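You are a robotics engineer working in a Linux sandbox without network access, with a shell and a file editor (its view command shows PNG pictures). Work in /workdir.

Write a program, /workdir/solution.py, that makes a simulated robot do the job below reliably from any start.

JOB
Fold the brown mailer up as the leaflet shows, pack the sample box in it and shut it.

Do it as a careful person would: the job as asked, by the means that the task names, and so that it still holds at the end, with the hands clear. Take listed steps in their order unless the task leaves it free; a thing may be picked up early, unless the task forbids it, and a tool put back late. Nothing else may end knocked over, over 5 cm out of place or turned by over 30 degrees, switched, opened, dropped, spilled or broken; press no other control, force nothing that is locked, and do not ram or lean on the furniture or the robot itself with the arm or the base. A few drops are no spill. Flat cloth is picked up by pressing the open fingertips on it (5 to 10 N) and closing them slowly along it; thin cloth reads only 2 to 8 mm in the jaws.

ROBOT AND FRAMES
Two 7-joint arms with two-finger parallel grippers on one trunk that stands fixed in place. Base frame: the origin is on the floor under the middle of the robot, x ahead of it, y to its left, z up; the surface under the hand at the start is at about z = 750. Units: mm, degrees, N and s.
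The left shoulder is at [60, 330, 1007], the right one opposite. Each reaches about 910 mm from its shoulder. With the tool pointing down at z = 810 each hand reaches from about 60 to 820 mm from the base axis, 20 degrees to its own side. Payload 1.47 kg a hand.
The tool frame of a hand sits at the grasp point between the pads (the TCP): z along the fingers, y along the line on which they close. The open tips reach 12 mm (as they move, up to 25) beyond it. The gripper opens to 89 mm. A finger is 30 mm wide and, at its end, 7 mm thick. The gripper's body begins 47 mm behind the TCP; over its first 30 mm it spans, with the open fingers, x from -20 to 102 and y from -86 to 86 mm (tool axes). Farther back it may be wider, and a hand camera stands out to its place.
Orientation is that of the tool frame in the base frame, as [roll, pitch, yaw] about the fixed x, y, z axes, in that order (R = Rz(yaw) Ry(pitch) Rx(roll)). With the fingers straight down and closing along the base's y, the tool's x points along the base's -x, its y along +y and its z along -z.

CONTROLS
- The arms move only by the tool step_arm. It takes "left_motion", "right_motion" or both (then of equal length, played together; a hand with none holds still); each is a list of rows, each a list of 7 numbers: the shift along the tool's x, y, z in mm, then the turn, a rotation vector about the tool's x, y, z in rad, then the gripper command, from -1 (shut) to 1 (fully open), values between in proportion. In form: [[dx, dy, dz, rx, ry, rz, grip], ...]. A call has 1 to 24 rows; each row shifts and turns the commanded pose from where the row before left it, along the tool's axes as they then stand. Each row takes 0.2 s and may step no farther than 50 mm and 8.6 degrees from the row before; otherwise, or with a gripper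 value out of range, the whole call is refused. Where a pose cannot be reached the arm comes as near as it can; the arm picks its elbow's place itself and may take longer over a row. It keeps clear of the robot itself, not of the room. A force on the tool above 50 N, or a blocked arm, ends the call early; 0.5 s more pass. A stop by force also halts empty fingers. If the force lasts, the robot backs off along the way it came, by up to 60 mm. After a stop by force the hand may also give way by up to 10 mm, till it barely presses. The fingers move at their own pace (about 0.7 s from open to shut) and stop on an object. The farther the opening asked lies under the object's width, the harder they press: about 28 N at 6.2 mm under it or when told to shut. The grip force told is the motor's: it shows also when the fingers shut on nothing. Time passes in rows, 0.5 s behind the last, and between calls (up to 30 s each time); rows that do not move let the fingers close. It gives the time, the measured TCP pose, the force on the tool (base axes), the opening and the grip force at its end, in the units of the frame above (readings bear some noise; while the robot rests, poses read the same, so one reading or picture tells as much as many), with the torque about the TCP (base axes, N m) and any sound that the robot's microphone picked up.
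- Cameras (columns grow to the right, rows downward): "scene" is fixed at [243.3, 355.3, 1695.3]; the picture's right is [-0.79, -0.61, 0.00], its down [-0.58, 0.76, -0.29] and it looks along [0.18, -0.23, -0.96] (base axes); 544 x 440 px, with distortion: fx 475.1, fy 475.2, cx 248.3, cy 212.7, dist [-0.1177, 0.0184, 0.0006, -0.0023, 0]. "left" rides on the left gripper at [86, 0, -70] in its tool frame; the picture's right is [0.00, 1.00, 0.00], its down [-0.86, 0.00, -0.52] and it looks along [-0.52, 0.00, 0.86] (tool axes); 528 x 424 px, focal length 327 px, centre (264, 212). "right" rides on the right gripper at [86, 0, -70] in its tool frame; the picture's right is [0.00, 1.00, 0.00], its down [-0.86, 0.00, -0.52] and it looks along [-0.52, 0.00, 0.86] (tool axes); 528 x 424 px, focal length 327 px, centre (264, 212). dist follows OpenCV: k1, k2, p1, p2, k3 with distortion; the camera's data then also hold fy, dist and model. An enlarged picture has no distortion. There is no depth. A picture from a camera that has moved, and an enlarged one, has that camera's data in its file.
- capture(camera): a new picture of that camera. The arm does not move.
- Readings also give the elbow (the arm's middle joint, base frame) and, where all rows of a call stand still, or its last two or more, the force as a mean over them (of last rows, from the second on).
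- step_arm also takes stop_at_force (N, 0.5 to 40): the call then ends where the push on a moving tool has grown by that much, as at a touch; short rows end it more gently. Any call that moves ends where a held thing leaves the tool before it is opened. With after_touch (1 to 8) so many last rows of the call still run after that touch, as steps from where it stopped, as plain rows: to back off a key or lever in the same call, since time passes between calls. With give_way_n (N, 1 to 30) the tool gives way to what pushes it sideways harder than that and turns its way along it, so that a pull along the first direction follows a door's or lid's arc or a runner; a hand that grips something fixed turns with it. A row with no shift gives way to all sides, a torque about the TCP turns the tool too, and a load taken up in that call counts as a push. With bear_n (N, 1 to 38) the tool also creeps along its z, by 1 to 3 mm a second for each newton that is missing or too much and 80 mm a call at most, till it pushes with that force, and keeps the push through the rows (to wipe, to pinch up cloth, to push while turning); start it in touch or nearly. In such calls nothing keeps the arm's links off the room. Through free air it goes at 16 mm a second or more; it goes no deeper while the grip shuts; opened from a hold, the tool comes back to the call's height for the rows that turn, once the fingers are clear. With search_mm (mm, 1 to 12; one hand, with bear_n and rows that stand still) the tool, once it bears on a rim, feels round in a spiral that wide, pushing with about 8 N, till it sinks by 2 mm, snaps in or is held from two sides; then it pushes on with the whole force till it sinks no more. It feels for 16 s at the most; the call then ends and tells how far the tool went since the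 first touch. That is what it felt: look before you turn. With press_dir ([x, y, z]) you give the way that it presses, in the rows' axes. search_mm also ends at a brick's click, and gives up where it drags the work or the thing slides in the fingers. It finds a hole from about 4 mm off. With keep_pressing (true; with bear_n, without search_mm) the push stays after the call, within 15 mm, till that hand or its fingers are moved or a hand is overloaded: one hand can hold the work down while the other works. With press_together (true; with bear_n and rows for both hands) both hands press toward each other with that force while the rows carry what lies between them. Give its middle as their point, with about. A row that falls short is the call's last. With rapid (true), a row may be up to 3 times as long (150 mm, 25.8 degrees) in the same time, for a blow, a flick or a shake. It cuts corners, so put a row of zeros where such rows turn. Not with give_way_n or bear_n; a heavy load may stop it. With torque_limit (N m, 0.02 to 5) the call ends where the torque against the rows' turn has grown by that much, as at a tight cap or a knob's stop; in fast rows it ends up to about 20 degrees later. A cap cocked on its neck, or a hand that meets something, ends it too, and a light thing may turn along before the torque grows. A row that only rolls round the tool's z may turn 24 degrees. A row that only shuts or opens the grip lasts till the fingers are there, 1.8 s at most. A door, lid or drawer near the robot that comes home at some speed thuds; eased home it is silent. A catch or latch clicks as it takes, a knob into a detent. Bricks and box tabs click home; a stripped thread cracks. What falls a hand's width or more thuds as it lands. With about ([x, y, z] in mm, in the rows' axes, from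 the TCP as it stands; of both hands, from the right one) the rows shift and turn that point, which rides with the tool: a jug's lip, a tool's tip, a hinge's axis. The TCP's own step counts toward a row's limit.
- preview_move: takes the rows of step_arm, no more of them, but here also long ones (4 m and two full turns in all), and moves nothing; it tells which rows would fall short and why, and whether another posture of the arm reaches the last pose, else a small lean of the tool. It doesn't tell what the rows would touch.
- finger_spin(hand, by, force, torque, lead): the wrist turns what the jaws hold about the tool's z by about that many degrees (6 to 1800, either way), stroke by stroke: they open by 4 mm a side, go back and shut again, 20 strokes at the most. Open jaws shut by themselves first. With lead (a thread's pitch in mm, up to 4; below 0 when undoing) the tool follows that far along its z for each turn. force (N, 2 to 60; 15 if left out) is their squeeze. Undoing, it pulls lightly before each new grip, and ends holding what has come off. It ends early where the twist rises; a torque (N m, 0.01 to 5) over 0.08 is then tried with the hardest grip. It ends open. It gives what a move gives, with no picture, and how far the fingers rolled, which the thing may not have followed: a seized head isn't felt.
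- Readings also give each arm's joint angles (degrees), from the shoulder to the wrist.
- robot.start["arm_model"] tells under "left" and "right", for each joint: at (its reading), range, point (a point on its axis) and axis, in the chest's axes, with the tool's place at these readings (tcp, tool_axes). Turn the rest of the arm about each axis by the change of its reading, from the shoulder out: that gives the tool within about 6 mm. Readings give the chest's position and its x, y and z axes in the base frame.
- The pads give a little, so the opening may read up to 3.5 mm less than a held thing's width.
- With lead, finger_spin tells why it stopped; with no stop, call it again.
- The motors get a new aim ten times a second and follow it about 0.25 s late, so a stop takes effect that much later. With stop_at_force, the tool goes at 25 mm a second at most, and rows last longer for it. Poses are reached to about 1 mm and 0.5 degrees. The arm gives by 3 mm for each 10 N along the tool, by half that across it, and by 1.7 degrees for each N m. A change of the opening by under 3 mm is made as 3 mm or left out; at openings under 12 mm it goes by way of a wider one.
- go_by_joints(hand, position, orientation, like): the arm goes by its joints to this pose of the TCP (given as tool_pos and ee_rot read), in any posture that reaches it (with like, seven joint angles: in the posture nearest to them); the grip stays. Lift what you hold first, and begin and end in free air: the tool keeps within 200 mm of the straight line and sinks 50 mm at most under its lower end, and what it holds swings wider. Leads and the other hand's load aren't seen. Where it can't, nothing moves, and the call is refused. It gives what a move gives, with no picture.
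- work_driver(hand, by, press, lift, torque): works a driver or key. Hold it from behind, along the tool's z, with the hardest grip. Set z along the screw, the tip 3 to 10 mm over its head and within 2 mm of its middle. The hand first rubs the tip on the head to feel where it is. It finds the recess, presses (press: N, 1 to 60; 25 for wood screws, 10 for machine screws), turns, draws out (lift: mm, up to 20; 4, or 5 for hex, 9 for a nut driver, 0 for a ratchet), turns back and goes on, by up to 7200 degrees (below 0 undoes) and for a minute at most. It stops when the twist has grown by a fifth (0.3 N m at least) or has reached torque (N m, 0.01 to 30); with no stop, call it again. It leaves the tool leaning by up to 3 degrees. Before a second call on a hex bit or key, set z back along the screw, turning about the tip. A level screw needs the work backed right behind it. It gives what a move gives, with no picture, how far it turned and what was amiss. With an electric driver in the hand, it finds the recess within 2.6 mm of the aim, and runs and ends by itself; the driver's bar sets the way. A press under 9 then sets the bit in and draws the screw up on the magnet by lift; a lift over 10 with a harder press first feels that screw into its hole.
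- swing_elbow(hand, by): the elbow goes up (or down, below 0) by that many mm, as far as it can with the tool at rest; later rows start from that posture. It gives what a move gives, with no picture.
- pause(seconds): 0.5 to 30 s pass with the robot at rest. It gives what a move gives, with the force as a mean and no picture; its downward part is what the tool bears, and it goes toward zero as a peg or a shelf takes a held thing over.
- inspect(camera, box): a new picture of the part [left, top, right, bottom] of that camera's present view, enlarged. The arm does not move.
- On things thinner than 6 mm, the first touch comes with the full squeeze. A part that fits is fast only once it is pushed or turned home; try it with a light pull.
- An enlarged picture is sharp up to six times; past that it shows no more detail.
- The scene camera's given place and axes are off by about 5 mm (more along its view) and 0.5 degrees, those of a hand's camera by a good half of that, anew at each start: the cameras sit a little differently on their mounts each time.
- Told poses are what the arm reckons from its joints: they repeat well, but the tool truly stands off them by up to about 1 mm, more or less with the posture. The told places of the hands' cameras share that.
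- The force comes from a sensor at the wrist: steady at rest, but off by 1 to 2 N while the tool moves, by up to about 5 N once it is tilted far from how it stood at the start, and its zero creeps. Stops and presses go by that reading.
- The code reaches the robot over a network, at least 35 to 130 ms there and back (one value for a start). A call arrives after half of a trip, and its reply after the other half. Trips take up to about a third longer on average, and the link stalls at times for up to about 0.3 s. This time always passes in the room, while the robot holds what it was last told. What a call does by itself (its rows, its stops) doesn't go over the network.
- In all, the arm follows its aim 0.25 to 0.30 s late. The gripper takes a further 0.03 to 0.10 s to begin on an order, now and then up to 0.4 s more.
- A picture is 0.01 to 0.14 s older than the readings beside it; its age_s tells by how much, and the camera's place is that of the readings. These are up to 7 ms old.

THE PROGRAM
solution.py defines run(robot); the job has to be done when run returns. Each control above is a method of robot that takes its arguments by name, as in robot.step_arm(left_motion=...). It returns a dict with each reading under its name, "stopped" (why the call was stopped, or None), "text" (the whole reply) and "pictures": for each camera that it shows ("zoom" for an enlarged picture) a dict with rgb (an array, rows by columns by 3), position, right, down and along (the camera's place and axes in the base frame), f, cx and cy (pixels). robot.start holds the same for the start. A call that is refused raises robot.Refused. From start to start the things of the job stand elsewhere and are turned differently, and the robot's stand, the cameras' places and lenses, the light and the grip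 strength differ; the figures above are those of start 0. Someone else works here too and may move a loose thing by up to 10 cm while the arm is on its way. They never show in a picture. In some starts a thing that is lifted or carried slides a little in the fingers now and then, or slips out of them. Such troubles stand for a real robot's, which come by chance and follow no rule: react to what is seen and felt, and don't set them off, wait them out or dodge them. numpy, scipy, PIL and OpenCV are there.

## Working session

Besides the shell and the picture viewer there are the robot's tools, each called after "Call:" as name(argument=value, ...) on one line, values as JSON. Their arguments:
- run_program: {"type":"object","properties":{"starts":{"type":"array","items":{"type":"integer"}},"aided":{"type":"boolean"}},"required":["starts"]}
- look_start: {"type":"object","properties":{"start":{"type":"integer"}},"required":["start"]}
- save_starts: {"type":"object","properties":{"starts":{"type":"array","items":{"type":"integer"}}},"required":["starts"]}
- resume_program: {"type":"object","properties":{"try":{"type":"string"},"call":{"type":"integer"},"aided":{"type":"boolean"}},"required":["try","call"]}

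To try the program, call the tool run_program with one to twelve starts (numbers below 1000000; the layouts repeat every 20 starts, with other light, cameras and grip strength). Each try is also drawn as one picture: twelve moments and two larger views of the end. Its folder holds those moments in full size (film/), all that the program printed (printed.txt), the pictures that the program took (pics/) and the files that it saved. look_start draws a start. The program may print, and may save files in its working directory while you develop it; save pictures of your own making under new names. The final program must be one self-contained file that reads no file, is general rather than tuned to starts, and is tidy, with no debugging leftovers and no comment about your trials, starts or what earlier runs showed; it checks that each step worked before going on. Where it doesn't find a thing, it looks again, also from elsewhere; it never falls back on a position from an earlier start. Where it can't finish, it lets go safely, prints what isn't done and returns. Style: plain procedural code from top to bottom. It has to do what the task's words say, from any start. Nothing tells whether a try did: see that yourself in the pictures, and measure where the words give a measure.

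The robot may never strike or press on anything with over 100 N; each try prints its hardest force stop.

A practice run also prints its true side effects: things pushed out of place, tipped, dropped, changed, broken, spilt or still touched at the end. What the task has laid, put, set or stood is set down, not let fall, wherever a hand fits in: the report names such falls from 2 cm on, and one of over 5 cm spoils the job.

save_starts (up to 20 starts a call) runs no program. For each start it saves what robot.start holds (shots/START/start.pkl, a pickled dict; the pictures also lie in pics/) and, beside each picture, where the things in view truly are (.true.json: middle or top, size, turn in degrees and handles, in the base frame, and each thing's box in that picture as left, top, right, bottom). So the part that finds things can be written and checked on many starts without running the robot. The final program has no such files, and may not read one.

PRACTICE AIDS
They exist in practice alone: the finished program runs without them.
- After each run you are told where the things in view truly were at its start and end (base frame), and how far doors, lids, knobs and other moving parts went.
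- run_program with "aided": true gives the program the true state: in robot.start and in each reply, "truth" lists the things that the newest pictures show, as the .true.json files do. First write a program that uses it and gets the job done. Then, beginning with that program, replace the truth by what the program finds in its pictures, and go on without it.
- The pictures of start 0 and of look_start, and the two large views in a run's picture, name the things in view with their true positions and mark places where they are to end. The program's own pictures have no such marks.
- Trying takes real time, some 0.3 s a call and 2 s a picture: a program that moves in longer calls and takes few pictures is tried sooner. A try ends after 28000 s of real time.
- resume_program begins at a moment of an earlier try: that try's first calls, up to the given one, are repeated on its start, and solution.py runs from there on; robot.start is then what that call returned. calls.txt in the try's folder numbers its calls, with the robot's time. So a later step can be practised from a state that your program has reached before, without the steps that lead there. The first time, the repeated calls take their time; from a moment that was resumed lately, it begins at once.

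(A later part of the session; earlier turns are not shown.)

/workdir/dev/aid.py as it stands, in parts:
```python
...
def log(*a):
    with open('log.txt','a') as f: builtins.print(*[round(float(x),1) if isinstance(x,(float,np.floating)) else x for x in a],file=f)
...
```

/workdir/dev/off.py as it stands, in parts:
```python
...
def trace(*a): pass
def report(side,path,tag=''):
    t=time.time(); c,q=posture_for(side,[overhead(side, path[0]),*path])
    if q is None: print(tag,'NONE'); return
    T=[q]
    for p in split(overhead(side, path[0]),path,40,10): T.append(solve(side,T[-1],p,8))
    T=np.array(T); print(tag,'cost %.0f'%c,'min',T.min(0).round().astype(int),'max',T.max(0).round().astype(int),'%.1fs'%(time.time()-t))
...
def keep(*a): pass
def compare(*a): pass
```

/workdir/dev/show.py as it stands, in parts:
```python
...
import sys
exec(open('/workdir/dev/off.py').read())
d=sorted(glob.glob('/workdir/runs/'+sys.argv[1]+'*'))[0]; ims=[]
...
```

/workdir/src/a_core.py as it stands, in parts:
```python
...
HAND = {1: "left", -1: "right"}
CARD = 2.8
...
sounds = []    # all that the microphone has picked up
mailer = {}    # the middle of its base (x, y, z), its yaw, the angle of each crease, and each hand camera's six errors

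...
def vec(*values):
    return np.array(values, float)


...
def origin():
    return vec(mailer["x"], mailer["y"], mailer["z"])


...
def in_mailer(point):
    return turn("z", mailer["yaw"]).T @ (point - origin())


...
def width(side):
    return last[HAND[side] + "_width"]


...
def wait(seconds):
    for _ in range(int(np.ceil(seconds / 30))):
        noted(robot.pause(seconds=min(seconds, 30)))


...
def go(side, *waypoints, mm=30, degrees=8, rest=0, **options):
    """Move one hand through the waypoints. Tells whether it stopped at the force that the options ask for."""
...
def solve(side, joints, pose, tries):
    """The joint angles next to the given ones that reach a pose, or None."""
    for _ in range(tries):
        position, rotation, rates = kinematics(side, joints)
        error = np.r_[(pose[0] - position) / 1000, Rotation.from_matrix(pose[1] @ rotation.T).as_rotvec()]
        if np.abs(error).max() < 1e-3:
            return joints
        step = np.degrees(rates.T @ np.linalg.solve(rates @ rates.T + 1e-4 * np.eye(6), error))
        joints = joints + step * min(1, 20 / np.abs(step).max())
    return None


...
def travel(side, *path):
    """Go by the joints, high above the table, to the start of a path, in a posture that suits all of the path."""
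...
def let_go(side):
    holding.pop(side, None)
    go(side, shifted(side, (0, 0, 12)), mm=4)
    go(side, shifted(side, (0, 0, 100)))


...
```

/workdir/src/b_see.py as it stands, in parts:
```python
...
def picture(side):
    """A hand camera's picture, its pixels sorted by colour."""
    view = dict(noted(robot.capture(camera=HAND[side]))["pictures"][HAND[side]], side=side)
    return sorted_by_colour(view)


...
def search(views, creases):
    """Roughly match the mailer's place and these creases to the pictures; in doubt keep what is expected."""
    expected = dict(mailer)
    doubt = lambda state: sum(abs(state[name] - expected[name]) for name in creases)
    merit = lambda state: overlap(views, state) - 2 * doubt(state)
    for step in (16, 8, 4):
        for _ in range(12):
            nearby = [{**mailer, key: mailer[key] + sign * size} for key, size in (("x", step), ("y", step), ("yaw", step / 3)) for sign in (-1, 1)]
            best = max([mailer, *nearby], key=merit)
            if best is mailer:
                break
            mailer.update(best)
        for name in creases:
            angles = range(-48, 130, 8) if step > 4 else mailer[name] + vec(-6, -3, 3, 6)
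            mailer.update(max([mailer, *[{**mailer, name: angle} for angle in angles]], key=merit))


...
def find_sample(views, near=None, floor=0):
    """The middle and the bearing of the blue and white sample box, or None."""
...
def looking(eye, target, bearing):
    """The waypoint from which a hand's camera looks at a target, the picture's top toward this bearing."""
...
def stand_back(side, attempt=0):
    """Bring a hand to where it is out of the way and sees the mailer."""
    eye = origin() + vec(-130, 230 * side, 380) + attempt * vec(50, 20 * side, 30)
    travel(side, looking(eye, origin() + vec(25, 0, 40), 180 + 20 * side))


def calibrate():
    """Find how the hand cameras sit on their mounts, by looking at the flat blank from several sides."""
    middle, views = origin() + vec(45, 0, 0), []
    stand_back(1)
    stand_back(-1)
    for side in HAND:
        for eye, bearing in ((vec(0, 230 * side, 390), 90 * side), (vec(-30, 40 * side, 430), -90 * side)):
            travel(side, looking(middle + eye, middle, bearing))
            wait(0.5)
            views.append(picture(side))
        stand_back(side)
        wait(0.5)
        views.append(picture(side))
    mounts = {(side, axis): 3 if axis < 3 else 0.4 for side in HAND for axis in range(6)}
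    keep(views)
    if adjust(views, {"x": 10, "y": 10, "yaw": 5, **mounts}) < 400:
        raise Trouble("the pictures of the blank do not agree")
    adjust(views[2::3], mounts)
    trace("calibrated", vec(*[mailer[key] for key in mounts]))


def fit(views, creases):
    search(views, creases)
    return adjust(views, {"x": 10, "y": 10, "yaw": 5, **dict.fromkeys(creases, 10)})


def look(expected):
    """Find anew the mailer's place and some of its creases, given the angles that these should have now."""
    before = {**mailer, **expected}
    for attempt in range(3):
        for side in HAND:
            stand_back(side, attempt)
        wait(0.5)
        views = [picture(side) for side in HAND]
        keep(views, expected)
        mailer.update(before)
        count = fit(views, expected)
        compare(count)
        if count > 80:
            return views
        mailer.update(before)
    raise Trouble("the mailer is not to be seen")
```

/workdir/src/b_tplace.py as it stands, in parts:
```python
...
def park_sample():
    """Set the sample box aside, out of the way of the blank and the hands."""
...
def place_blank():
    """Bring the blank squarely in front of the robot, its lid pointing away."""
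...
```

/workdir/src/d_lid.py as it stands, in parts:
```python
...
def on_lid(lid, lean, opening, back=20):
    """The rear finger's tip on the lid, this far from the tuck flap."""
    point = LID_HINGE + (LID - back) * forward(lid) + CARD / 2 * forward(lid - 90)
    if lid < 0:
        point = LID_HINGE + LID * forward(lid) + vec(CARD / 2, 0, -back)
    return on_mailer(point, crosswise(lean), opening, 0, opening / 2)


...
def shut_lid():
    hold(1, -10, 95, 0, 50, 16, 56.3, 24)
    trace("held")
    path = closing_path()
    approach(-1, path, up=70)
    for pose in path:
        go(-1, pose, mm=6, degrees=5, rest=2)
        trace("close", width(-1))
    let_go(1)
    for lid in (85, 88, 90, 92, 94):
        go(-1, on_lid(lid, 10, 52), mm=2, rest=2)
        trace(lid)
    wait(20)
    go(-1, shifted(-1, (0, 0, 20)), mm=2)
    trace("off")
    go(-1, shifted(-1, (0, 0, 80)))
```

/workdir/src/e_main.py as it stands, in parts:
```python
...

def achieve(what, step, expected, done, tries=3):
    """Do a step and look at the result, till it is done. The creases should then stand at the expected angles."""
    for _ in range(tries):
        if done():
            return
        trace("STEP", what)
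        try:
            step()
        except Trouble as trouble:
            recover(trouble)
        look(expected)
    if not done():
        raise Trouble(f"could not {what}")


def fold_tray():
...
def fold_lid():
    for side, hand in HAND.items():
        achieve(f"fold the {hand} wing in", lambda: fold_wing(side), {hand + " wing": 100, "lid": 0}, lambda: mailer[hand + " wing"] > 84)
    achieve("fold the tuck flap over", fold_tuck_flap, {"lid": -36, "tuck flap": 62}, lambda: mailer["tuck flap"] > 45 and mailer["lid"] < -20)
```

```bash
cd /workdir; python - <<'E'
import re
p='src/b_see.py'; s=open(p).read()
s=s.replace('''            angles = range(-48, 130, 8) if step > 4 else''','''            angles = range(-46, 91 if name == "lid" else 131, 8) if step > 4 else''')
s=s.replace('''def calibrate():''','''def stand_low(side, attempt=0):
    """Bring a hand to where it sees the mailer from the side, so that the lid shows against the table."""
    eye = origin() + vec(-50, 300 * side, 200) + attempt * vec(30, 10 * side, 20)
    waypoint = looking(eye, origin() + vec(0, 60 * side, 20), 90 * side)
    travel(side, waypoint)
    go(side, waypoint)


def calibrate():''')
s=s.replace('''def look(expected):''','''def look(expected, stand=stand_back):''')
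s=s.replace('''            stand_back(side, attempt)
        wait(0.5)
        views = [picture(side) for side in HAND]
        keep(views, expected)
        mailer.update(before)
        count = fit(views, expected)
        compare(count)
        if count > 80:
            return views
''','''            stand(side, attempt)
        wait(0.5)
        seen[:] = [picture(side) for side in HAND]
        keep(seen, expected)
        mailer.update(before)
        count = fit(seen, expected)
        compare(count)
        if count > 80:
            return
''')
open(p,'w').write(s)
p='src/a_core.py'; s=open(p).read()
s=s.replace('''mailer = {} ''','''seen = []      # the pictures of the latest look at the mailer
mailer = {} ''')
open(p,'w').write(s)
p='src/e_main.py'; s=open(p).read()
s=s.replace('''def achieve(what, step, expected, done, tries=3):''','''def achieve(what, step, expected, done, stand=stand_back):''').replace('range(tries)','range(3)').replace('look(expected)','look(expected, stand)')
s+='''

def sample_inside():
    sample = find_sample(seen, origin()[:2], CARD)
    return bool(sample) and np.all(np.abs(in_mailer(vec(*sample[0], 0))[:2]) < (15, 45))


def pack_and_shut():
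    achieve("put the sample box in", pack_sample, {}, sample_inside)
    achieve("shut the lid", shut_lid, {"lid": 90, "tuck flap": 90}, lambda: mailer["lid"] > 85 and mailer["tuck flap"] > 80, stand_low)


def do_job():
    park_sample()
    place_blank()
    calibrate()
    fold_tray()
    fold_lid()
    pack_and_shut()
    for side in HAND:
        stand_back(side)
'''
open(p,'w').write(s)
p='src/d_lid.py'; s=open(p).read()
s=s.replace('''    for pose in path:
        go(-1, pose, mm=6, degrees=5, rest=2)
        trace("close", width(-1))
    let_go(1)
    for lid in (85, 88, 90, 92, 94):
        go(-1, on_lid(lid, 10, 52), mm=2, rest=2)
        trace(lid)
''','''    for pose in path:
        go(-1, pose, mm=6, degrees=5, rest=2)
        if pose is path[10] or pose is path[12] or pose is path[14]: trace("close", width(-1))
    let_go(1)
    go(-1, on_lid(85, 10, 52), on_lid(94, 10, 52), mm=2, rest=2)
    trace("down")
''')
open(p,'w').write(s)
exec(open('/workdir/dev/off.py').read())
for x in (380,420,490):
  for y in (-25,25):
    mailer.update(x=x,y=y)
    for side in (1,-1):
        for a in (0,2):
            eye = origin() + vec(-50, 300 * side, 200) + a * vec(30, 10 * side, 20)
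            w=looking(eye, origin() + vec(0, 60 * side, 20), 90 * side)
            if x==420 and y==25: print(w[0],w[1][:,2])
            report(side,[w],f'{x} {y} {side} {a}')
E
echo "do_job()" | dev/mk
```

```text
380 -25 1 0 cost 18 min [ 82 -81 -62 150 -67  63 156] max [ 89 -78 -42 164 -48  75 157] 0.0s
380 -25 1 2 cost 4 min [ 95 -72 -65 130 -48  76 149] max [ 98 -68 -55 141 -39  85 150] 0.0s
380 -25 -1 0 cost 23 min [ 72 -90 -62 151 -65  71 147] max [ 82 -85 -41 166 -46  81 149] 0.0s
380 -25 -1 2 cost 5 min [ 88 -76 -64 131 -48  82 144] max [ 91 -72 -54 141 -39  90 144] 0.0s
380 25 1 0 cost 23 min [ 72 -90 -62 151 -65  71 147] max [ 82 -85 -41 166 -46  81 149] 0.0s
380 25 1 2 cost 5 min [ 88 -76 -64 131 -48  81 144] max [ 92 -72 -54 141 -39  90 144] 0.0s
380 25 -1 0 cost 18 min [ 82 -81 -62 150 -67  63 156] max [ 89 -78 -42 164 -48  76 157] 0.0s
380 25 -1 2 cost 4 min [ 95 -72 -65 131 -48  76 149] max [ 98 -69 -55 141 -39  85 150] 0.0s
420 -25 1 0 cost 7 min [ 86 -74 -66 145 -67  57 152] max [ 90 -73 -48 158 -50  72 154] 0.0s
420 -25 1 2 cost 4 min [100 -67 -69 124 -47  74 146] max [101 -64 -60 134 -39  84 146] 0.0s
420 -25 -1 0 cost 7 min [ 77 -82 -66 146 -66  65 145] max [ 83 -79 -47 159 -49  76 146] 0.0s
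420 -25 -1 2 cost 4 min [ 93 -71 -68 124 -48  79 140] max [ 95 -67 -59 134 -39  88 141] 0.0s
[379.3 219.7 916.6] [ 0.2 -0.4 -0.9]
420 25 1 0 cost 7 min [ 77 -82 -66 146 -66  64 145] max [ 83 -79 -47 159 -49  76 146] 0.0s
[428.2 241.2 951.1] [-0.  -0.3 -0.9]
420 25 1 2 cost 4 min [ 93 -71 -68 124 -48  79 140] max [ 95 -67 -59 134 -39  88 141] 0.0s
[ 379.3 -169.7  916.6] [ 0.2  0.4 -0.9]
420 25 -1 0 cost 7 min [ 86 -74 -66 145 -67  58 152] max [ 90 -73 -48 158 -50  72 154] 0.0s
[ 428.2 -191.2  951.1] [-0.   0.3 -0.9]
420 25 -1 2 cost 4 min [100 -67 -69 124 -47  74 146] max [101 -64 -60 134 -39  84 146] 0.0s
490 -25 1 0 cost 6 min [ 93 -64 -74 135 -65  50 146] max [ 94 -63 -57 146 -50  66 149] 0.0s
490 -25 1 2 cost 4 min [109 -61 -78 111 -45  73 138] max [110 -57 -70 120 -38  82 139] 0.0s
490 -25 -1 0 cost 6 min [ 86 -70 -73 136 -65  56 140] max [ 88 -69 -56 147 -50  70 142] 0.0s
490 -25 -1 2 cost 4 min [103 -64 -76 111 -46  76 134] max [104 -60 -68 121 -39  86 134] 0.0s
490 25 1 0 cost 6 min [ 86 -70 -73 136 -65  56 140] max [ 88 -69 -56 147 -50  70 142] 0.0s
490 25 1 2 cost 4 min [103 -64 -76 111 -46  76 134] max [104 -60 -68 121 -39  86 134] 0.0s
490 25 -1 0 cost 6 min [ 93 -64 -74 135 -65  50 146] max [ 94 -63 -57 146 -50  66 149] 0.0s
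490 25 -1 2 cost 4 min [109 -61 -78 111 -45  73 138] max [110 -57 -70 120 -38  82 139] 0.0s
```

Call:
run_program(starts=[0,2,5,14], aided=true)

```text
start 0: the program ran to its end; ended at 1852 s after 813 calls; force stops 1, the hardest at 50 N; side effects: none; picture: runs/058_start0/film.png
truly, at the start (base frame, mm): brown mailer middle [398.0, 281.0, 751.0], turned -93.0 degrees; sample box middle [438.0, -57.0, 763.0], turned -109.0 degrees; brown mailer inside top [402.0, 281.0, 753.0], turned -93.0 degrees; brown mailer left inner wall middle [408.0, 465.0, 751.0], turned to 0.0 degrees (shut 90.0, open 0.0); brown mailer left wall top middle [407.0, 436.0, 751.0], turned to 0.0 degrees (shut 90.0, open 0.0); brown mailer left outer wall middle [405.0, 406.0, 751.0], turned to -0.0 degrees (shut 90.0, open 0.0); brown mailer left front ear middle [323.0, 405.0, 751.0], turned to -0.0 degrees (shut 90.0, open 0.0); brown mailer left back ear middle [486.0, 396.0, 751.0], turned to 0.0 degrees (shut 90.0, open 0.0); brown mailer right inner wall middle [389.0, 97.0, 751.0], turned to 0.0 degrees (shut 90.0, open 0.0); brown mailer right wall top middle [390.0, 126.0, 751.0], turned to 0.0 degrees (shut 90.0, open 0.0); brown mailer right outer wall middle [392.0, 156.0, 751.0], turned to -0.0 degrees (shut 90.0, open 0.0); brown mailer right back ear middle [474.0, 157.0, 751.0], turned to 0.0 degrees (shut 90.0, open 0.0); brown mailer right front ear middle [310.0, 166.0, 751.0], turned to -0.0 degrees (shut 90.0, open 0.0); brown mailer left lid wing middle [570.0, 378.0, 751.0], turned to 0.0 degrees (shut 90.0, open 0.0); brown mailer front wall middle [316.0, 286.0, 751.0], turned to 0.0 degrees (shut 90.0, open 0.0); brown mailer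 back wall middle [481.0, 277.0, 751.0], turned to -0.0 degrees (shut 90.0, open 0.0)
truly, at the end (base frame, mm): brown mailer left wall top middle [394.0, 94.0, 805.0], turned to 88.8 degrees (shut 90.0, open 0.0); brown mailer right wall top middle [400.0, -97.0, 804.0], turned to 90.8 degrees (shut 90.0, open 0.0); brown mailer left outer wall middle [394.0, 97.0, 778.0], turned to 89.5 degrees (shut 90.0, open 0.0); brown mailer left lid wing middle [394.0, 84.0, 783.0], turned to 95.7 degrees (shut 90.0, open 0.0); brown mailer right outer wall middle [400.0, -100.0, 778.0], turned to 89.5 degrees (shut 90.0, open 0.0); brown mailer right lid wing middle [399.0, -86.0, 783.0], turned to 97.3 degrees (shut 90.0, open 0.0); brown mailer left inner wall middle [394.0, 90.0, 779.0], turned to 90.4 degrees (shut 90.0, open 0.0); brown mailer right inner wall middle [400.0, -93.0, 778.0], turned to 88.4 degrees (shut 90.0, open 0.0); brown mailer lid middle [397.0, -2.0, 802.0], turned to 91.3 degrees (shut 90.0, open 0.0); brown mailer front wall middle [340.0, -3.0, 778.0], turned to 89.3 degrees (shut 90.0, open 0.0); brown mailer tuck flap middle [343.0, -3.0, 777.0], turned to 88.2 degrees (shut 90.0, open 0.0); brown mailer back wall middle [453.0, 0.0, 778.0], turned to 91.1 degrees (shut 90.0, open 0.0)
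truly, parts that move: brown mailer left inner wall turns from 90 (shut) to 0 (open) degrees: 0 at the start, 0 to 109.9 on the way, 90.4 at the end; brown mailer left wall top turns from 90 (shut) to 0 (open) degrees: 0 at the start, -0.7 to 98.3 on the way, 88.8 at the end; brown mailer left outer wall turns from 90 (shut) to 0 (open) degrees: -0 at the start, -0 to 90.7 on the way, 89.5 at the end; brown mailer left front ear turns from 90 (shut) to 0 (open) degrees: -0 at the start, -52.7 to 164.7 on the way, 89.5 at the end; brown mailer left back ear turns from 90 (shut) to 0 (open) degrees: 0 at the start, -58.7 to 159.2 on the way, 89.5 at the end; brown mailer right inner wall turns from 90 (shut) to 0 (open) degrees: 0 at the start, -0.1 to 108.2 on the way, 88.4 at the end; brown mailer right wall top turns from 90 (shut) to 0 (open) degrees: 0 at the start, -0.7 to 98.8 on the way, 90.8 at the end; brown mailer right outer wall turns from 90 (shut) to 0 (open) degrees: -0 at the start, -0 to 90.6 on the way, 89.5 at the end
Trouble: the right hand ran into something

start 2: the program ran to its end; ended at 1405 s after 635 calls; force stops 0; side effects: none; picture: runs/058_start2/film.png
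truly, at the start (base frame, mm): brown mailer middle [349.0, 30.0, 751.0], turned -91.0 degrees; sample box middle [508.0, -224.0, 763.0], turned 160.0 degrees; brown mailer inside top [353.0, 30.0, 753.0], turned -91.0 degrees; brown mailer left back ear middle [432.0, 149.0, 751.0], turned to 0.0 degrees (shut 90.0, open 0.0); brown mailer left lid wing middle [516.0, 134.0, 751.0], turned to 0.0 degrees (shut 90.0, open 0.0); brown mailer left outer wall middle [350.0, 155.0, 751.0], turned to -0.0 degrees (shut 90.0, open 0.0); brown mailer left wall top middle [351.0, 185.0, 751.0], turned to 0.0 degrees (shut 90.0, open 0.0); brown mailer left inner wall middle [351.0, 214.0, 751.0], turned to 0.0 degrees (shut 90.0, open 0.0); brown mailer back wall middle [432.0, 29.0, 751.0], turned to -0.0 degrees (shut 90.0, open 0.0); brown mailer lid middle [514.0, 28.0, 751.0], turned to -0.0 degrees (shut 90.0, open 0.0); brown mailer left front ear middle [268.0, 150.0, 751.0], turned to -0.0 degrees (shut 90.0, open 0.0); brown mailer right inner wall middle [347.0, -155.0, 751.0], turned to 0.0 degrees (shut 90.0, open 0.0); brown mailer tuck flap middle [591.0, 27.0, 751.0], turned to -0.0 degrees (shut 90.0, open 0.0); brown mailer right wall top middle [348.0, -125.0, 751.0], turned to 0.0 degrees (shut 90.0, open 0.0); brown mailer front wall middle [266.0, 30.0, 751.0], turned to 0.0 degrees (shut 90.0, open 0.0); brown mailer right back ear middle [430.0, -91.0, 751.0], turned to 0.0 degrees (shut 90.0, open 0.0)
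truly, at the end (base frame, mm): brown mailer left wall top middle [397.0, 92.0, 805.0], turned to 88.5 degrees (shut 90.0, open 0.0); brown mailer right wall top middle [404.0, -98.0, 805.0], turned to 88.2 degrees (shut 90.0, open 0.0); brown mailer left outer wall middle [397.0, 96.0, 778.0], turned to 89.5 degrees (shut 90.0, open 0.0); brown mailer left lid wing middle [397.0, 82.0, 783.0], turned to 96.6 degrees (shut 90.0, open 0.0); brown mailer right outer wall middle [404.0, -101.0, 778.0], turned to 89.5 degrees (shut 90.0, open 0.0); brown mailer right lid wing middle [403.0, -87.0, 783.0], turned to 97.4 degrees (shut 90.0, open 0.0); brown mailer left inner wall middle [397.0, 89.0, 779.0], turned to 90.7 degrees (shut 90.0, open 0.0); brown mailer right inner wall middle [404.0, -94.0, 779.0], turned to 91.0 degrees (shut 90.0, open 0.0); brown mailer lid middle [401.0, -3.0, 802.0], turned to 91.3 degrees (shut 90.0, open 0.0); brown mailer front wall middle [343.0, -5.0, 778.0], turned to 89.3 degrees (shut 90.0, open 0.0); brown mailer tuck flap middle [346.0, -5.0, 777.0], turned to 88.2 degrees (shut 90.0, open 0.0); brown mailer back wall middle [456.0, -1.0, 778.0], turned to 91.1 degrees (shut 90.0, open 0.0)
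truly, parts that move: brown mailer left back ear turns from 90 (shut) to 0 (open) degrees: 0 at the start, -61.6 to 162.4 on the way, 89.5 at the end; brown mailer left lid wing turns from 90 (shut) to 0 (open) degrees: 0 at the start, 0 to 161.8 on the way, 96.6 at the end; brown mailer left outer wall turns from 90 (shut) to 0 (open) degrees: -0 at the start, -0 to 90.7 on the way, 89.5 at the end; brown mailer left wall top turns from 90 (shut) to 0 (open) degrees: 0 at the start, -0.8 to 98.5 on the way, 88.5 at the end; brown mailer left inner wall turns from 90 (shut) to 0 (open) degrees: 0 at the start, 0 to 109.3 on the way, 90.7 at the end; brown mailer back wall turns from 90 (shut) to 0 (open) degrees: -0 at the start, -0.1 to 156.9 on the way, 91.1 at the end; brown mailer lid turns from 90 (shut) to 0 (open) degrees: -0 at the start, -63.6 to 91.3 on the way, 91.3 at the end; brown mailer left front ear turns from 90 (shut) to 0 (open) degrees: -0 at the start, -53 to 162.3 on the way, 89.5 at the end

start 5: the program ran to its end; ended at 1476 s after 659 calls; force stops 0; side effects: none; picture: runs/058_start5/film.png
truly, at the start (base frame, mm): brown mailer middle [377.0, 111.0, 751.0], turned -19.0 degrees; sample box middle [356.0, -122.0, 763.0], turned -164.0 degrees; brown mailer inside top [378.0, 114.0, 753.0], turned -19.0 degrees; brown mailer back wall middle [404.0, 189.0, 751.0], turned to -0.0 degrees (shut 90.0, open 0.0); brown mailer lid middle [430.0, 266.0, 751.0], turned to -0.0 degrees (shut 90.0, open 0.0); brown mailer right front ear middle [464.0, -5.0, 751.0], turned to -0.0 degrees (shut 90.0, open 0.0); brown mailer right lid wing middle [531.0, 233.0, 751.0], turned to 0.0 degrees (shut 90.0, open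 0.0); brown mailer left lid wing middle [330.0, 302.0, 751.0], turned to 0.0 degrees (shut 90.0, open 0.0); brown mailer right back ear middle [517.0, 149.0, 751.0], turned to 0.0 degrees (shut 90.0, open 0.0); brown mailer left back ear middle [290.0, 226.0, 751.0], turned to 0.0 degrees (shut 90.0, open 0.0); brown mailer tuck flap middle [455.0, 340.0, 751.0], turned to -0.0 degrees (shut 90.0, open 0.0); brown mailer right outer wall middle [495.0, 70.0, 751.0], turned to -0.0 degrees (shut 90.0, open 0.0); brown mailer front wall middle [350.0, 32.0, 751.0], turned to 0.0 degrees (shut 90.0, open 0.0); brown mailer left outer wall middle [259.0, 151.0, 751.0], turned to -0.0 degrees (shut 90.0, open 0.0); brown mailer right wall top middle [524.0, 61.0, 751.0], turned to 0.0 degrees (shut 90.0, open 0.0); brown mailer right inner wall middle [551.0, 51.0, 751.0], turned to 0.0 degrees (shut 90.0, open 0.0)
truly, at the end (base frame, mm): brown mailer left wall top middle [382.0, 92.0, 805.0], turned to 86.7 degrees (shut 90.0, open 0.0); brown mailer right wall top middle [385.0, -99.0, 804.0], turned to 91.5 degrees (shut 90.0, open 0.0); brown mailer left outer wall middle [382.0, 95.0, 778.0], turned to 89.5 degrees (shut 90.0, open 0.0); brown mailer left lid wing middle [382.0, 81.0, 783.0], turned to 96.5 degrees (shut 90.0, open 0.0); brown mailer right outer wall middle [385.0, -102.0, 778.0], turned to 89.5 degrees (shut 90.0, open 0.0); brown mailer right lid wing middle [385.0, -88.0, 783.0], turned to 96.5 degrees (shut 90.0, open 0.0); brown mailer left inner wall middle [382.0, 88.0, 779.0], turned to 92.5 degrees (shut 90.0, open 0.0); brown mailer right inner wall middle [385.0, -95.0, 778.0], turned to 87.7 degrees (shut 90.0, open 0.0); brown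 mailer lid middle [384.0, -3.0, 802.0], turned to 91.2 degrees (shut 90.0, open 0.0); brown mailer front wall middle [327.0, -4.0, 778.0], turned to 89.3 degrees (shut 90.0, open 0.0); brown mailer tuck flap middle [330.0, -4.0, 777.0], turned to 88.3 degrees (shut 90.0, open 0.0); brown mailer back wall middle [439.0, -3.0, 778.0], turned to 91.2 degrees (shut 90.0, open 0.0)
truly, parts that move: brown mailer back wall turns from 90 (shut) to 0 (open) degrees: -0 at the start, -0.1 to 155.8 on the way, 91.2 at the end; brown mailer lid turns from 90 (shut) to 0 (open) degrees: -0 at the start, -63.7 to 91.2 on the way, 91.2 at the end; brown mailer right front ear turns from 90 (shut) to 0 (open) degrees: -0 at the start, -53.8 to 164.1 on the way, 89.5 at the end; brown mailer right lid wing turns from 90 (shut) to 0 (open) degrees: 0 at the start, 0 to 161.1 on the way, 96.5 at the end; brown mailer left lid wing turns from 90 (shut) to 0 (open) degrees: 0 at the start, 0 to 161.5 on the way, 96.5 at the end; brown mailer right back ear turns from 90 (shut) to 0 (open) degrees: 0 at the start, -57.8 to 158.2 on the way, 89.5 at the end; brown mailer left back ear turns from 90 (shut) to 0 (open) degrees: 0 at the start, -57.8 to 161.7 on the way, 89.7 at the end; brown mailer tuck flap turns from 90 (shut) to 0 (open) degrees: -0 at the start, -0 to 112.5 on the way, 88.3 at the end

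start 14: the program ran to its end; ended at 1465 s after 660 calls; force stops 0; side effects: none; picture: runs/058_start14/film.png
truly, at the start (base frame, mm): brown mailer middle [452.0, 137.0, 751.0], turned 125.0 degrees; sample box middle [297.0, -151.0, 763.0], turned -169.0 degrees; brown mailer inside top [449.0, 135.0, 753.0], turned 125.0 degrees; brown mailer right outer wall middle [380.0, 239.0, 751.0], turned to -0.0 degrees (shut 90.0, open 0.0); brown mailer right wall top middle [363.0, 264.0, 751.0], turned to 0.0 degrees (shut 90.0, open 0.0); brown mailer right front ear middle [450.0, 282.0, 751.0], turned to -0.0 degrees (shut 90.0, open 0.0); brown mailer right inner wall middle [346.0, 287.0, 751.0], turned to 0.0 degrees (shut 90.0, open 0.0); brown mailer right back ear middle [316.0, 188.0, 751.0], turned to 0.0 degrees (shut 90.0, open 0.0); brown mailer front wall middle [520.0, 185.0, 751.0], turned to 0.0 degrees (shut 90.0, open 0.0); brown mailer back wall middle [384.0, 89.0, 751.0], turned to -0.0 degrees (shut 90.0, open 0.0); brown mailer left lid wing middle [378.0, -45.0, 751.0], turned to 0.0 degrees (shut 90.0, open 0.0); brown mailer left back ear middle [455.0, -8.0, 751.0], turned to 0.0 degrees (shut 90.0, open 0.0); brown mailer right lid wing middle [255.0, 128.0, 751.0], turned to 0.0 degrees (shut 90.0, open 0.0); brown mailer left inner wall middle [559.0, -13.0, 751.0], turned to 0.0 degrees (shut 90.0, open 0.0); brown mailer lid middle [318.0, 42.0, 751.0], turned to -0.0 degrees (shut 90.0, open 0.0); brown mailer left wall top middle [542.0, 11.0, 751.0], turned to 0.0 degrees (shut 90.0, open 0.0)
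truly, at the end (base frame, mm): brown mailer left wall top middle [381.0, 93.0, 805.0], turned to 88.9 degrees (shut 90.0, open 0.0); brown mailer right wall top middle [386.0, -98.0, 805.0], turned to 87.9 degrees (shut 90.0, open 0.0); brown mailer left outer wall middle [381.0, 96.0, 778.0], turned to 89.5 degrees (shut 90.0, open 0.0); brown mailer left lid wing middle [382.0, 82.0, 783.0], turned to 97.2 degrees (shut 90.0, open 0.0); brown mailer right outer wall middle [386.0, -101.0, 778.0], turned to 89.5 degrees (shut 90.0, open 0.0); brown mailer right lid wing middle [386.0, -87.0, 783.0], turned to 96.7 degrees (shut 90.0, open 0.0); brown mailer left inner wall middle [381.0, 89.0, 779.0], turned to 90.3 degrees (shut 90.0, open 0.0); brown mailer right inner wall middle [386.0, -94.0, 779.0], turned to 91.3 degrees (shut 90.0, open 0.0); brown mailer lid middle [384.0, -2.0, 802.0], turned to 91.2 degrees (shut 90.0, open 0.0); brown mailer front wall middle [327.0, -4.0, 778.0], turned to 89.3 degrees (shut 90.0, open 0.0); brown mailer tuck flap middle [330.0, -4.0, 777.0], turned to 88.3 degrees (shut 90.0, open 0.0); brown mailer back wall middle [440.0, -1.0, 778.0], turned to 91.2 degrees (shut 90.0, open 0.0)
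truly, parts that move: brown mailer right outer wall turns from 90 (shut) to 0 (open) degrees: -0 at the start, -0 to 90.5 on the way, 89.5 at the end; brown mailer right wall top turns from 90 (shut) to 0 (open) degrees: 0 at the start, -0.7 to 98.8 on the way, 87.9 at the end; brown mailer right front ear turns from 90 (shut) to 0 (open) degrees: -0 at the start, -54.3 to 161.8 on the way, 89.5 at the end; brown mailer right inner wall turns from 90 (shut) to 0 (open) degrees: 0 at the start, 0 to 110.5 on the way, 91.3 at the end; brown mailer right back ear turns from 90 (shut) to 0 (open) degrees: 0 at the start, -52.7 to 159.6 on the way, 89.5 at the end; brown mailer front wall turns from 90 (shut) to 0 (open) degrees: 0 at the start, 0 to 153.4 on the way, 89.3 at the end; brown mailer back wall turns from 90 (shut) to 0 (open) degrees: -0 at the start, -0.1 to 154.2 on the way, 91.2 at the end; brown mailer left lid wing turns from 90 (shut) to 0 (open) degrees: 0 at the start, 0 to 163 on the way, 97.2 at the end
Trouble: the hands cannot move together
```

```bash
cd /workdir
cat > dev/sum <<'E'
#!/bin/bash
# short account of all starts of a run: steps (with repeats), troubles
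cd /workdir; n=${1:-$(ls -d runs/* | tail -1 | sed 's/_start.*//;s/runs.//')}; for d in runs/${n}_start*; do echo "== $d"; grep "STEP\|recover\|TROUBLE\|  ! \|plan" $d/log.txt | grep -v "held thing left" | sed 's/ d-\?[0-9]*,.*//; s/STEP //; s/fold the //; s/; the commanded.*//' | cut -c1-150 | tr '\n' ';'; echo; grep look $d/log.txt | tail -1 | cut -c1-90; done
E
chmod +x dev/sum; dev/sum
```

```text
== runs/058_start0
54s plan 192.0 391.0 272.0 [401.  284.   -3.1];98s plan 192.0 391.0 436.0 [400.7 280.5  -2.5];164s plan 192.0 327.0 264.0 [391.1   0.6  -0.1];240s plan 192.0 327.0 180.0 [316.5  -0.5  -0.3];282s plan 192.0 395.0 440.0 [307.4   1.   -1.1];340s plan 192.0 391.0 436.0 [324.7   1.6  -0.8];390s plan 192.0 327.0 252.0 [391.8   0.2  -0.1];467s plan 192.0 395.0 440.0 [328.1   1.    0.1];516s plan 192.0 395.0 440.0 [395.5   0.6  -0.1];555s raise the back wall;669s front wall up;766s back wall up;855s left ears in;954s right ears in;1052s set the walls upright;1116s lock the left side;1248s lock the right side;  ! stopped in row 3 (left hand): the force on the tool passed its limit at 50 N (the readings are from after the stop);1362s recover the right hand ran into something;1384s lock the right side;1452s left wing in;1531s right wing in;1612s tuck flap over;1675s put the sample box in;1725s shut the lid;
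1837s look24 427 d0.7,-1.4,-0.4,0.3 F=90 B=90 Lid=96/91 T=90 lO=91/90 lW=90/89 lI=90/90 lF
== runs/058_start14
46s plan 196.0 383.0 408.0 [ 451.5  139.4 -144.4];97s recover the hands cannot move together;115s plan 196.0 383.0 416.0 [401.3  67.6 -81.8];169s plan 196.0 379.0 420.0 [378.2  26.9 -34.7];229s plan 196.0 379.0 424.0 [379.    1.7   0.2];267s raise the back wall;381s front wall up;477s back wall up;564s left ears in;660s right ears in;756s set the walls upright;810s lock the left side;945s lock the right side;1080s left wing in;1158s right wing in;1235s tuck flap over;1297s put the sample box in;1347s shut the lid;
1450s look18 421 d-0.6,2.1,-0.6,-0.6 F=90/89 B=90 Lid=86/91 T=90 lO=89/90 lW=90/89 lI=90/9
== runs/058_start2
48s plan 248.0 395.0 440.0 [349.2  32.5  -0.7];98s plan 248.0 391.0 436.0 [394.6   2.1   0. ];136s raise the back wall;248s front wall up;343s back wall up;431s left ears in;528s right ears in;626s set the walls upright;680s lock the left side;814s lock the right side;955s lock the right side;1020s left wing in;1098s right wing in;1175s tuck flap over;1236s put the sample box in;1286s shut the lid;
1390s look17 363 d-2.0,-1.5,-0.2,-0.1 F=90 B=90 Lid=86/91 T=90 lO=90/90 lW=93/88 lI=90/91 
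== runs/058_start5
47s plan 196.0 379.0 420.0 [377.9 112.   71.5];111s plan 196.0 379.0 424.0 [382.1 -24.9  34.8];170s plan 196.0 375.0 420.0 [379.3   0.4  -0.2];208s raise the back wall;319s front wall up;416s back wall up;504s left ears in;601s right ears in;698s set the walls upright;754s lock the left side;888s lock the right side;1017s lock the right side;1087s left wing in;1166s right wing in;1243s tuck flap over;1306s put the sample box in;1356s shut the lid;
1460s look18 303 d-1.8,1.7,-0.7,-0.2 F=90 B=90 Lid=85/91 T=89 lO=91/90 lW=91/87 lI=90/92 l
```

View /workdir/runs/058_start0/film.png

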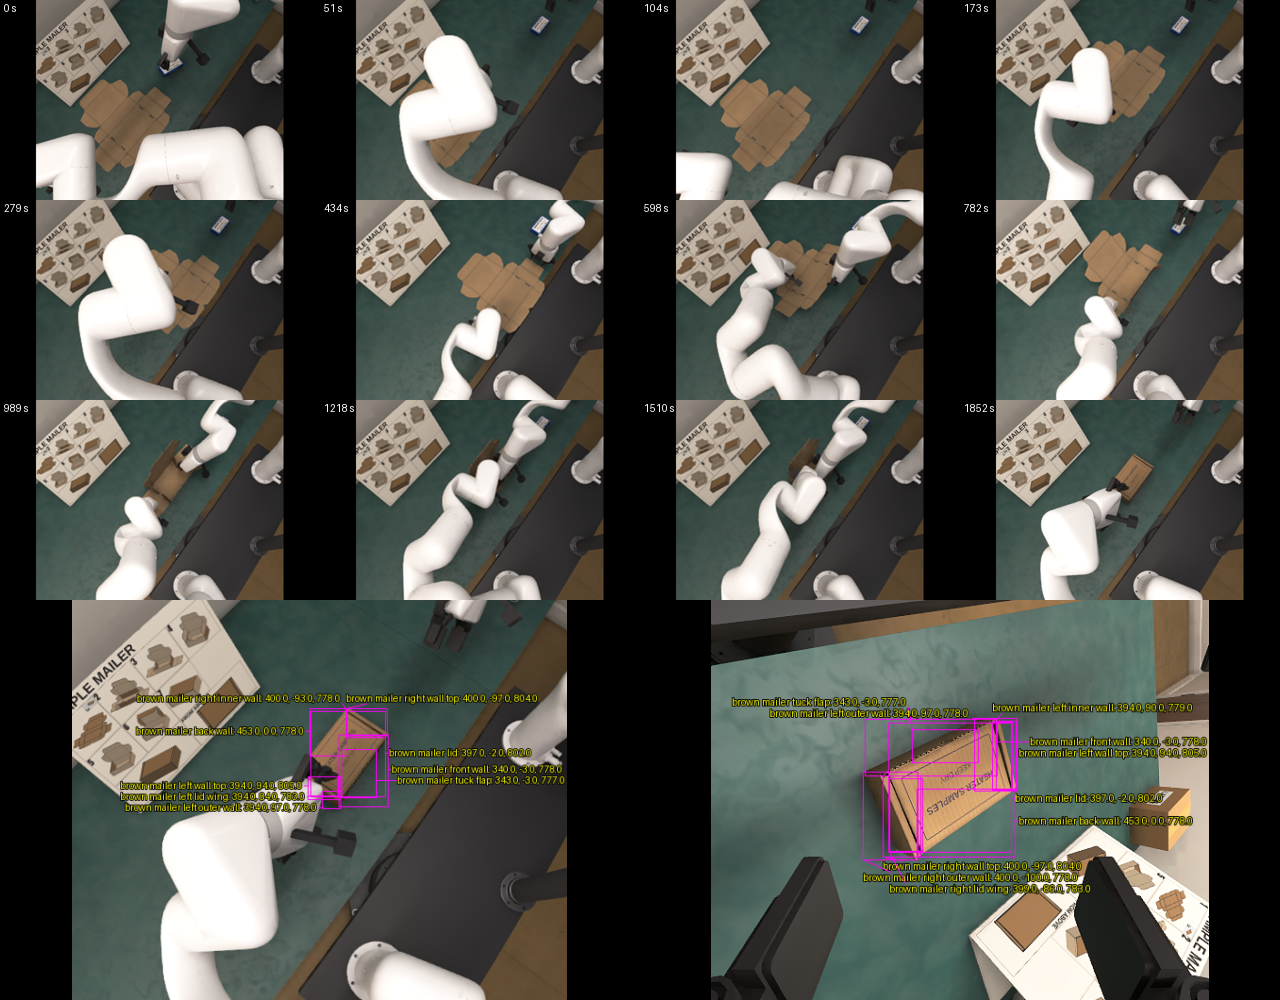

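```bash
cd /workdir; for s in 0 2 5 14; do echo == $s; awk '/STEP lock the left/{p=1} /STEP fold the left wing/{p=0} p' runs/058_start$s/log.txt | grep -v "held thing left\|prefold\|under\|raised\|push" | sed 's/lO=90 lW=8[0-9] lI=9[0-9] lFE=90 lBE=90//' | cut -c1-170; done
```

```text
== 0
1116s STEP lock the left side d1,0,1,-1|T=1 lFE=98 lBE=95 rFE=98 rBE=95|L-1.0,-0.9,0.0 R-0.8,-0.4,-0.6
1212s rolled 28.9 d1,0,-0,-1|F=91 B=88 lO=89 lW=98 lI=58 lFE=92 lBE=91 rFE=98 rBE=95|L-0.8,-0.5,1.9 R-1.2,-1.4,21.5
1218s pinched 9.1 d1,0,-0,-1|F=91 B=87 lO=90 lW=70 lI=110 lFE=90 lBE=90 rFE=98 rBE=95|L-0.8,0.1,-1.3 R-1.4,-1.9,21.8
1222s open d1,0,-0,-1|F=91 B=87 lO=90 lW=77 lI=102 lFE=90 lBE=90 rFE=98 rBE=95|L-1.1,-0.8,-0.1 R-1.3,-1.9,21.7
   ~ heard: click, click
1230s top d1,0,-0,-1|F=91 B=88 lO=90 lW=90 lI=90 lFE=90 lBE=90 rFE=98 rBE=95|L-5.6,4.4,21.1 R-0.7,-1.4,21.0
1248s look17 422 d0.9,-0.8,-0.4,-0.7 F=90 B=89 lO=91/90 lW=90/89 lI=90/90 lFE=96/90 lBE=98/90 rFE=96/98 rBE=94/95
1248s STEP lock the right side d1,-1,-0,-1|T=1  rFE=98 rBE=95|L-1.4,-0.8,-0.2 R-0.5,-0.7,-0.5
1352s rolled 28.9 d1,-2,-0,0|F=90 B=88  rO=90 rW=99 rI=56 rFE=94 rBE=92|L-2.3,0.7,24.7 R1.4,-1.8,-0.5
  ! stopped in row 3 (left hand): the force on the tool passed its limit at 50 N (the readings are from after the stop); the commanded pose is now the measured one
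1362s recover the right hand ran into something d1,-2,1,-1|F=90 B=88  rO=90 rW=72 rI=108 rFE=90 rBE=90|L-0.9,-0.8,3.5 R1.0,-0.3,-0.5
1384s look18 422 d1.0,-1.0,-0.4,-0.6 F=90 B=88 lO=91/90 lW=90/89 lI=90/90 lFE=96/90 lBE=98/90 rO=89/90 rW=98/78 rI=89/101 rFE=96/90 rBE=94
1384s STEP lock the right side d1,-1,-0,-1| rO=90 rW=78 rI=101 rFE=90|L-0.9,-1.1,-0.2 R-0.5,-0.8,-0.6
   ~ heard: click, click
1417s rolled 30.4 d1,-1,-0,-1|F=90 B=89  rO=90 rW=81 rI=98 rFE=90 rBE=90|L-1.5,-1.2,23.4 R-0.1,-1.8,0.8
1422s pinched 9.7 d1,-0,-0,-1|F=90 B=89  rO=90 rW=83 rI=98 rFE=90 rBE=90|L-1.5,-1.0,23.6 R-0.7,-4.1,-0.5
1427s open d1,-0,-0,0|F=90 B=89  rO=90 rW=83 rI=96 rFE=90 rBE=90|L-1.5,-0.9,23.6
1435s top d1,-0,-0,0|F=90 B=89  rO=90 rW=92 rI=88 rFE=90 rBE=90|L-1.0,-1.0,23.1 R-5.4,-6.1,21.2
1452s look19 400 d0.8,-0.3,-0.4,0.3 F=90 B=90 lO=91/90 lW=90/89 lI=90/90 lFE=96/90 lBE=98/90 rO=89/90 rW=90/91 rI=90/88 rFE=96/90 rBE=94
== 2
680s STEP lock the left side d-0,-1,1,0|T=1 lFE=96 lBE=97 rFE=96 rBE=96|R0.3,0.9,0.1
774s rolled 30.0 d-0,-1,-0,0|F=90 B=87 lO=90 lW=98 lI=56 lFE=94 lBE=93 rFE=96 rBE=96|L-0.1,-1.5,1.1 R0.0,0.3,23.4
784s pinched 9.2 d-0,0,-0,0|F=90 B=87 lO=90 lW=71 lI=109 lFE=90 lBE=90 rFE=96 rBE=96|L0.9,1.4,-0.2 R-0.1,0.0,23.6
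789s open d-0,-1,-0,0|F=90 B=87 lO=90 lW=77 lI=102 lFE=90 lBE=90 rFE=96 rBE=96|R-0.1,0.1,23.6
   ~ heard: click, click
797s top d-0,-1,-0,0|F=90 B=88 lO=90 lW=90 lI=91 lFE=90 lBE=90 rFE=96 rBE=96|L-4.5,5.0,21.6 R0.3,0.3,23.1
814s look10 468 d-0.6,-1.5,-0.2,0.2 F=90 B=88 lO=90/90 lW=93/89 lI=90/91 lFE=96/90 lBE=96/90 rFE=96/96 rBE=94/96
814s STEP lock the right side d-1,-2,-0,0|T=1  rFE=96 rBE=96|R0.3,1.1,-0.1
922s rolled 30.3 d-1,-2,-0,0|F=90 B=88  rO=90 rW=99 rI=56 rFE=94 rBE=92|L-1.1,1.6,25.0 R1.1,-0.3,-0.1
927s pinched 9.2 d-1,-2,-0,0|F=90 B=88  rO=90 rW=69 rI=111 rFE=90 rBE=90|L-0.8,1.4,25.1 R-1.7,-2.8,-1.0
931s open d-1,-2,-0,0|F=90 B=88  rO=90 rW=70 rI=109 rFE=90 rBE=90|L-0.8,1.4,25.1
939s top d-1,-2,-0,0|F=90 B=88  rO=90 rW=69 rI=110 rFE=90 rBE=90|L-0.2,1.1,24.5 R-5.3,-6.4,26.4
955s look11 467 d-0.1,-0.6,-0.2,0.0 F=90 B=89 lO=90/90 lW=93/88 lI=90/91 lFE=96/90 lBE=96/90 rO=89/90 rW=90/70 rI=90/109 rFE=96/90 rBE=94
955s STEP lock the right side d-0,-1,-0,0| rO=90 rW=70 rI=109 rFE=90|R0.4,1.1,-0.2
987s rolled 30.3 d-0,-1,-0,0|F=90 B=88  rO=88 rW=75 rI=82 rFE=90 rBE=90|L0.3,-1.0,24.7
992s pinched 9.2 d-0,-1,-0,0|F=90 B=88  rO=90 rW=71 rI=109 rFE=90 rBE=90|L0.3,-0.9,24.8 R0.5,0.7,0.4
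996s open d-0,-1,-0,0|F=90 B=88  rO=90 rW=76 rI=103 rFE=90 rBE=90|L0.3,-0.8,24.8
   ~ heard: click, click
1004s top d-0,-1,-0,0|F=90 B=89  rO=90 rW=90 rI=91 rFE=90 rBE=90|L0.7,-0.9,24.2 R-5.1,-2.6,20.9
1020s look12 456 d-0.3,-0.9,-0.2,0.0 F=90 B=90 lO=90/90 lW=93/88 lI=90/91 lFE=96/90 lBE=96/90 rO=89/90 rW=90/88 rI=90/91 rFE=96/90 rBE=94
== 5
754s STEP lock the left side d0,1,0,-0|T=1 lFE=97 lBE=96 rFE=98 rBE=94|
848s rolled 29.0 d0,1,-1,-0|F=91 B=88 lO=90 lW=99 lI=56 lFE=94 lBE=93 rFE=98 rBE=94|L-0.2,2.6,3.3 R-0.3,-0.9,23.5
859s pinched 9.2 d0,-0,-1,-0|F=90 B=88 lO=90 lW=69 lI=111 lFE=90 lBE=90 rFE=98 rBE=94|L3.7,-0.5,-0.1 R-0.2,-0.7,23.5
864s open d0,-0,-1,-0|F=90 B=88 lO=90 lW=76 lI=103 lFE=90 lBE=90 rFE=98 rBE=94|R-0.2,-0.7,23.4
   ~ heard: click, click
872s top d0,-0,-1,-0|F=90 B=88  rFE=98 rBE=94|L-4.3,3.9,18.9 R0.2,-0.4,22.9
888s look11 460 d0.1,-0.5,-0.7,0.2 F=90 B=89 lO=91/90 lW=91/87 lI=90/92 lFE=96/90 lBE=97/90 rFE=96/98 rBE=94/94
888s STEP lock the right side d0,-1,-1,0|T=1  rFE=98 rBE=94|
983s rolled 29.7 d0,-1,-1,0|F=90 B=88  rO=90 rW=99 rI=56 rFE=94 rBE=92|L-1.0,2.1,26.3 R0.6,-3.4,3.6
988s pinched 9.2 d0,-1,-1,0|F=90 B=88  rO=90 rW=69 rI=111 rFE=90 rBE=90|L-1.1,2.2,26.4 R0.8,-4.3,-3.4
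993s open d0,-1,-1,0|F=90 B=88  rO=90 rW=70 rI=109 rFE=90 rBE=90|L-1.0,2.2,26.4
1001s top d0,-1,-1,0|F=90 B=88  rO=91 rW=69 rI=110 rFE=91 rBE=91|L-0.5,2.0,25.7 R-4.9,-9.8,26.3
1017s look12 442 d-0.1,-0.3,-0.7,0.2 F=90 B=89 lO=91/90 lW=91/87 lI=90/92 lFE=96/90 lBE=97/90 rO=90/90 rW=90/70 rI=90/109 rFE=96/90 rBE=94
1017s STEP lock the right side d-0,-0,-1,0| rO=90 rW=70 rI=109 rFE=90|
1047s rolled 30.4 d-0,-0,-1,0|F=90 B=88  rO=89 rW=75 rI=81 rFE=90 rBE=90|L0.2,0.8,22.3 R0.4,-2.5,2.0
1059s pinched 9.2 d1,-0,-1,0|F=90 B=88  rO=90 rW=70 rI=110 rFE=90 rBE=90|L0.2,1.0,22.2 R2.4,-1.0,0.5
   ~ heard: click, click
1063s open d1,-0,-1,0|F=90 B=89  rO=90 rW=80 rI=100 rFE=90 rBE=90|L0.1,1.1,22.2 R0.5,-0.3,0.6
1071s top d1,-0,-1,0|F=90 B=89  rO=90 rW=93 rI=88 rFE=90 rBE=90|L0.7,0.8,21.5 R-7.3,-7.0,25.3
1087s look13 449 d0.7,-0.4,-0.7,0.1 F=90 B=90 lO=91/90 lW=91/87 lI=90/92 lFE=96/90 lBE=97/90 rO=89/90 rW=90/92 rI=90/88 rFE=96/90 rBE=94
== 14
810s STEP lock the left side d0,1,0,1|T=1 lFE=97 lBE=96 rFE=97 rBE=95|R-0.1,0.6,1.0
907s rolled 30.8 d0,1,-1,1|F=91 B=88 lO=90 lW=99 lI=55 lFE=95 lBE=93 rFE=97 rBE=95|L-0.3,1.5,3.3 R-0.3,-0.2,25.8
917s pinched 9.5 d-0,-0,-1,1|F=91 B=88 lO=90 lW=70 lI=110 lFE=90 lBE=90 rFE=97 rBE=95|L-1.7,3.0,-3.8 R-0.4,-0.3,25.9
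922s open d-0,-0,-1,1|F=91 B=88 lO=90 lW=74 lI=105 lFE=90 lBE=90 rFE=97 rBE=95|R-0.3,-0.2,25.8
   ~ heard: click, click
930s top d-0,-0,-1,-0|F=91 B=88 lO=90 lW=90 lI=90 lFE=90 lBE=90 rFE=97 rBE=95|L-5.3,5.3,21.6 R0.2,-0.1,25.3
945s look12 421 d-0.3,-0.3,-0.6,-0.1 F=90 B=89 lO=89/90 lW=90/89 lI=90/90 lFE=96/90 lBE=93/90 rFE=96/97 rBE=99/95
945s STEP lock the right side d-0,-0,-1,-0|T=1  rFE=97 rBE=95|R-0.0,0.8,1.0
1047s rolled 30.8 d1,-0,-1,1|F=91 B=88  rO=90 rW=99 rI=55 rFE=94 rBE=92|L-0.6,0.9,25.1
1052s pinched 9.2 d1,-0,-1,-0|F=91 B=88  rO=90 rW=70 rI=110 rFE=90 rBE=90|L-0.5,0.7,25.6 R-0.6,-2.3,-1.3
1056s open d1,-0,-1,-0|F=91 B=88  rO=90 rW=77 rI=102 rFE=90 rBE=90|L-0.4,0.8,25.6
   ~ heard: click, click
1064s top d1,-0,-1,-0|F=91 B=89  rO=90 rW=89 rI=91 rFE=90 rBE=90|L-0.0,0.6,25.1 R-4.9,-4.4,19.6
1080s look13 409 d0.1,0.2,-0.6,0.8 F=90 B=90 lO=89/90 lW=90/89 lI=90/90 lFE=96/90 lBE=93/90 rO=90/90 rW=90/88 rI=90/91 rFE=96/90 rBE=99
```

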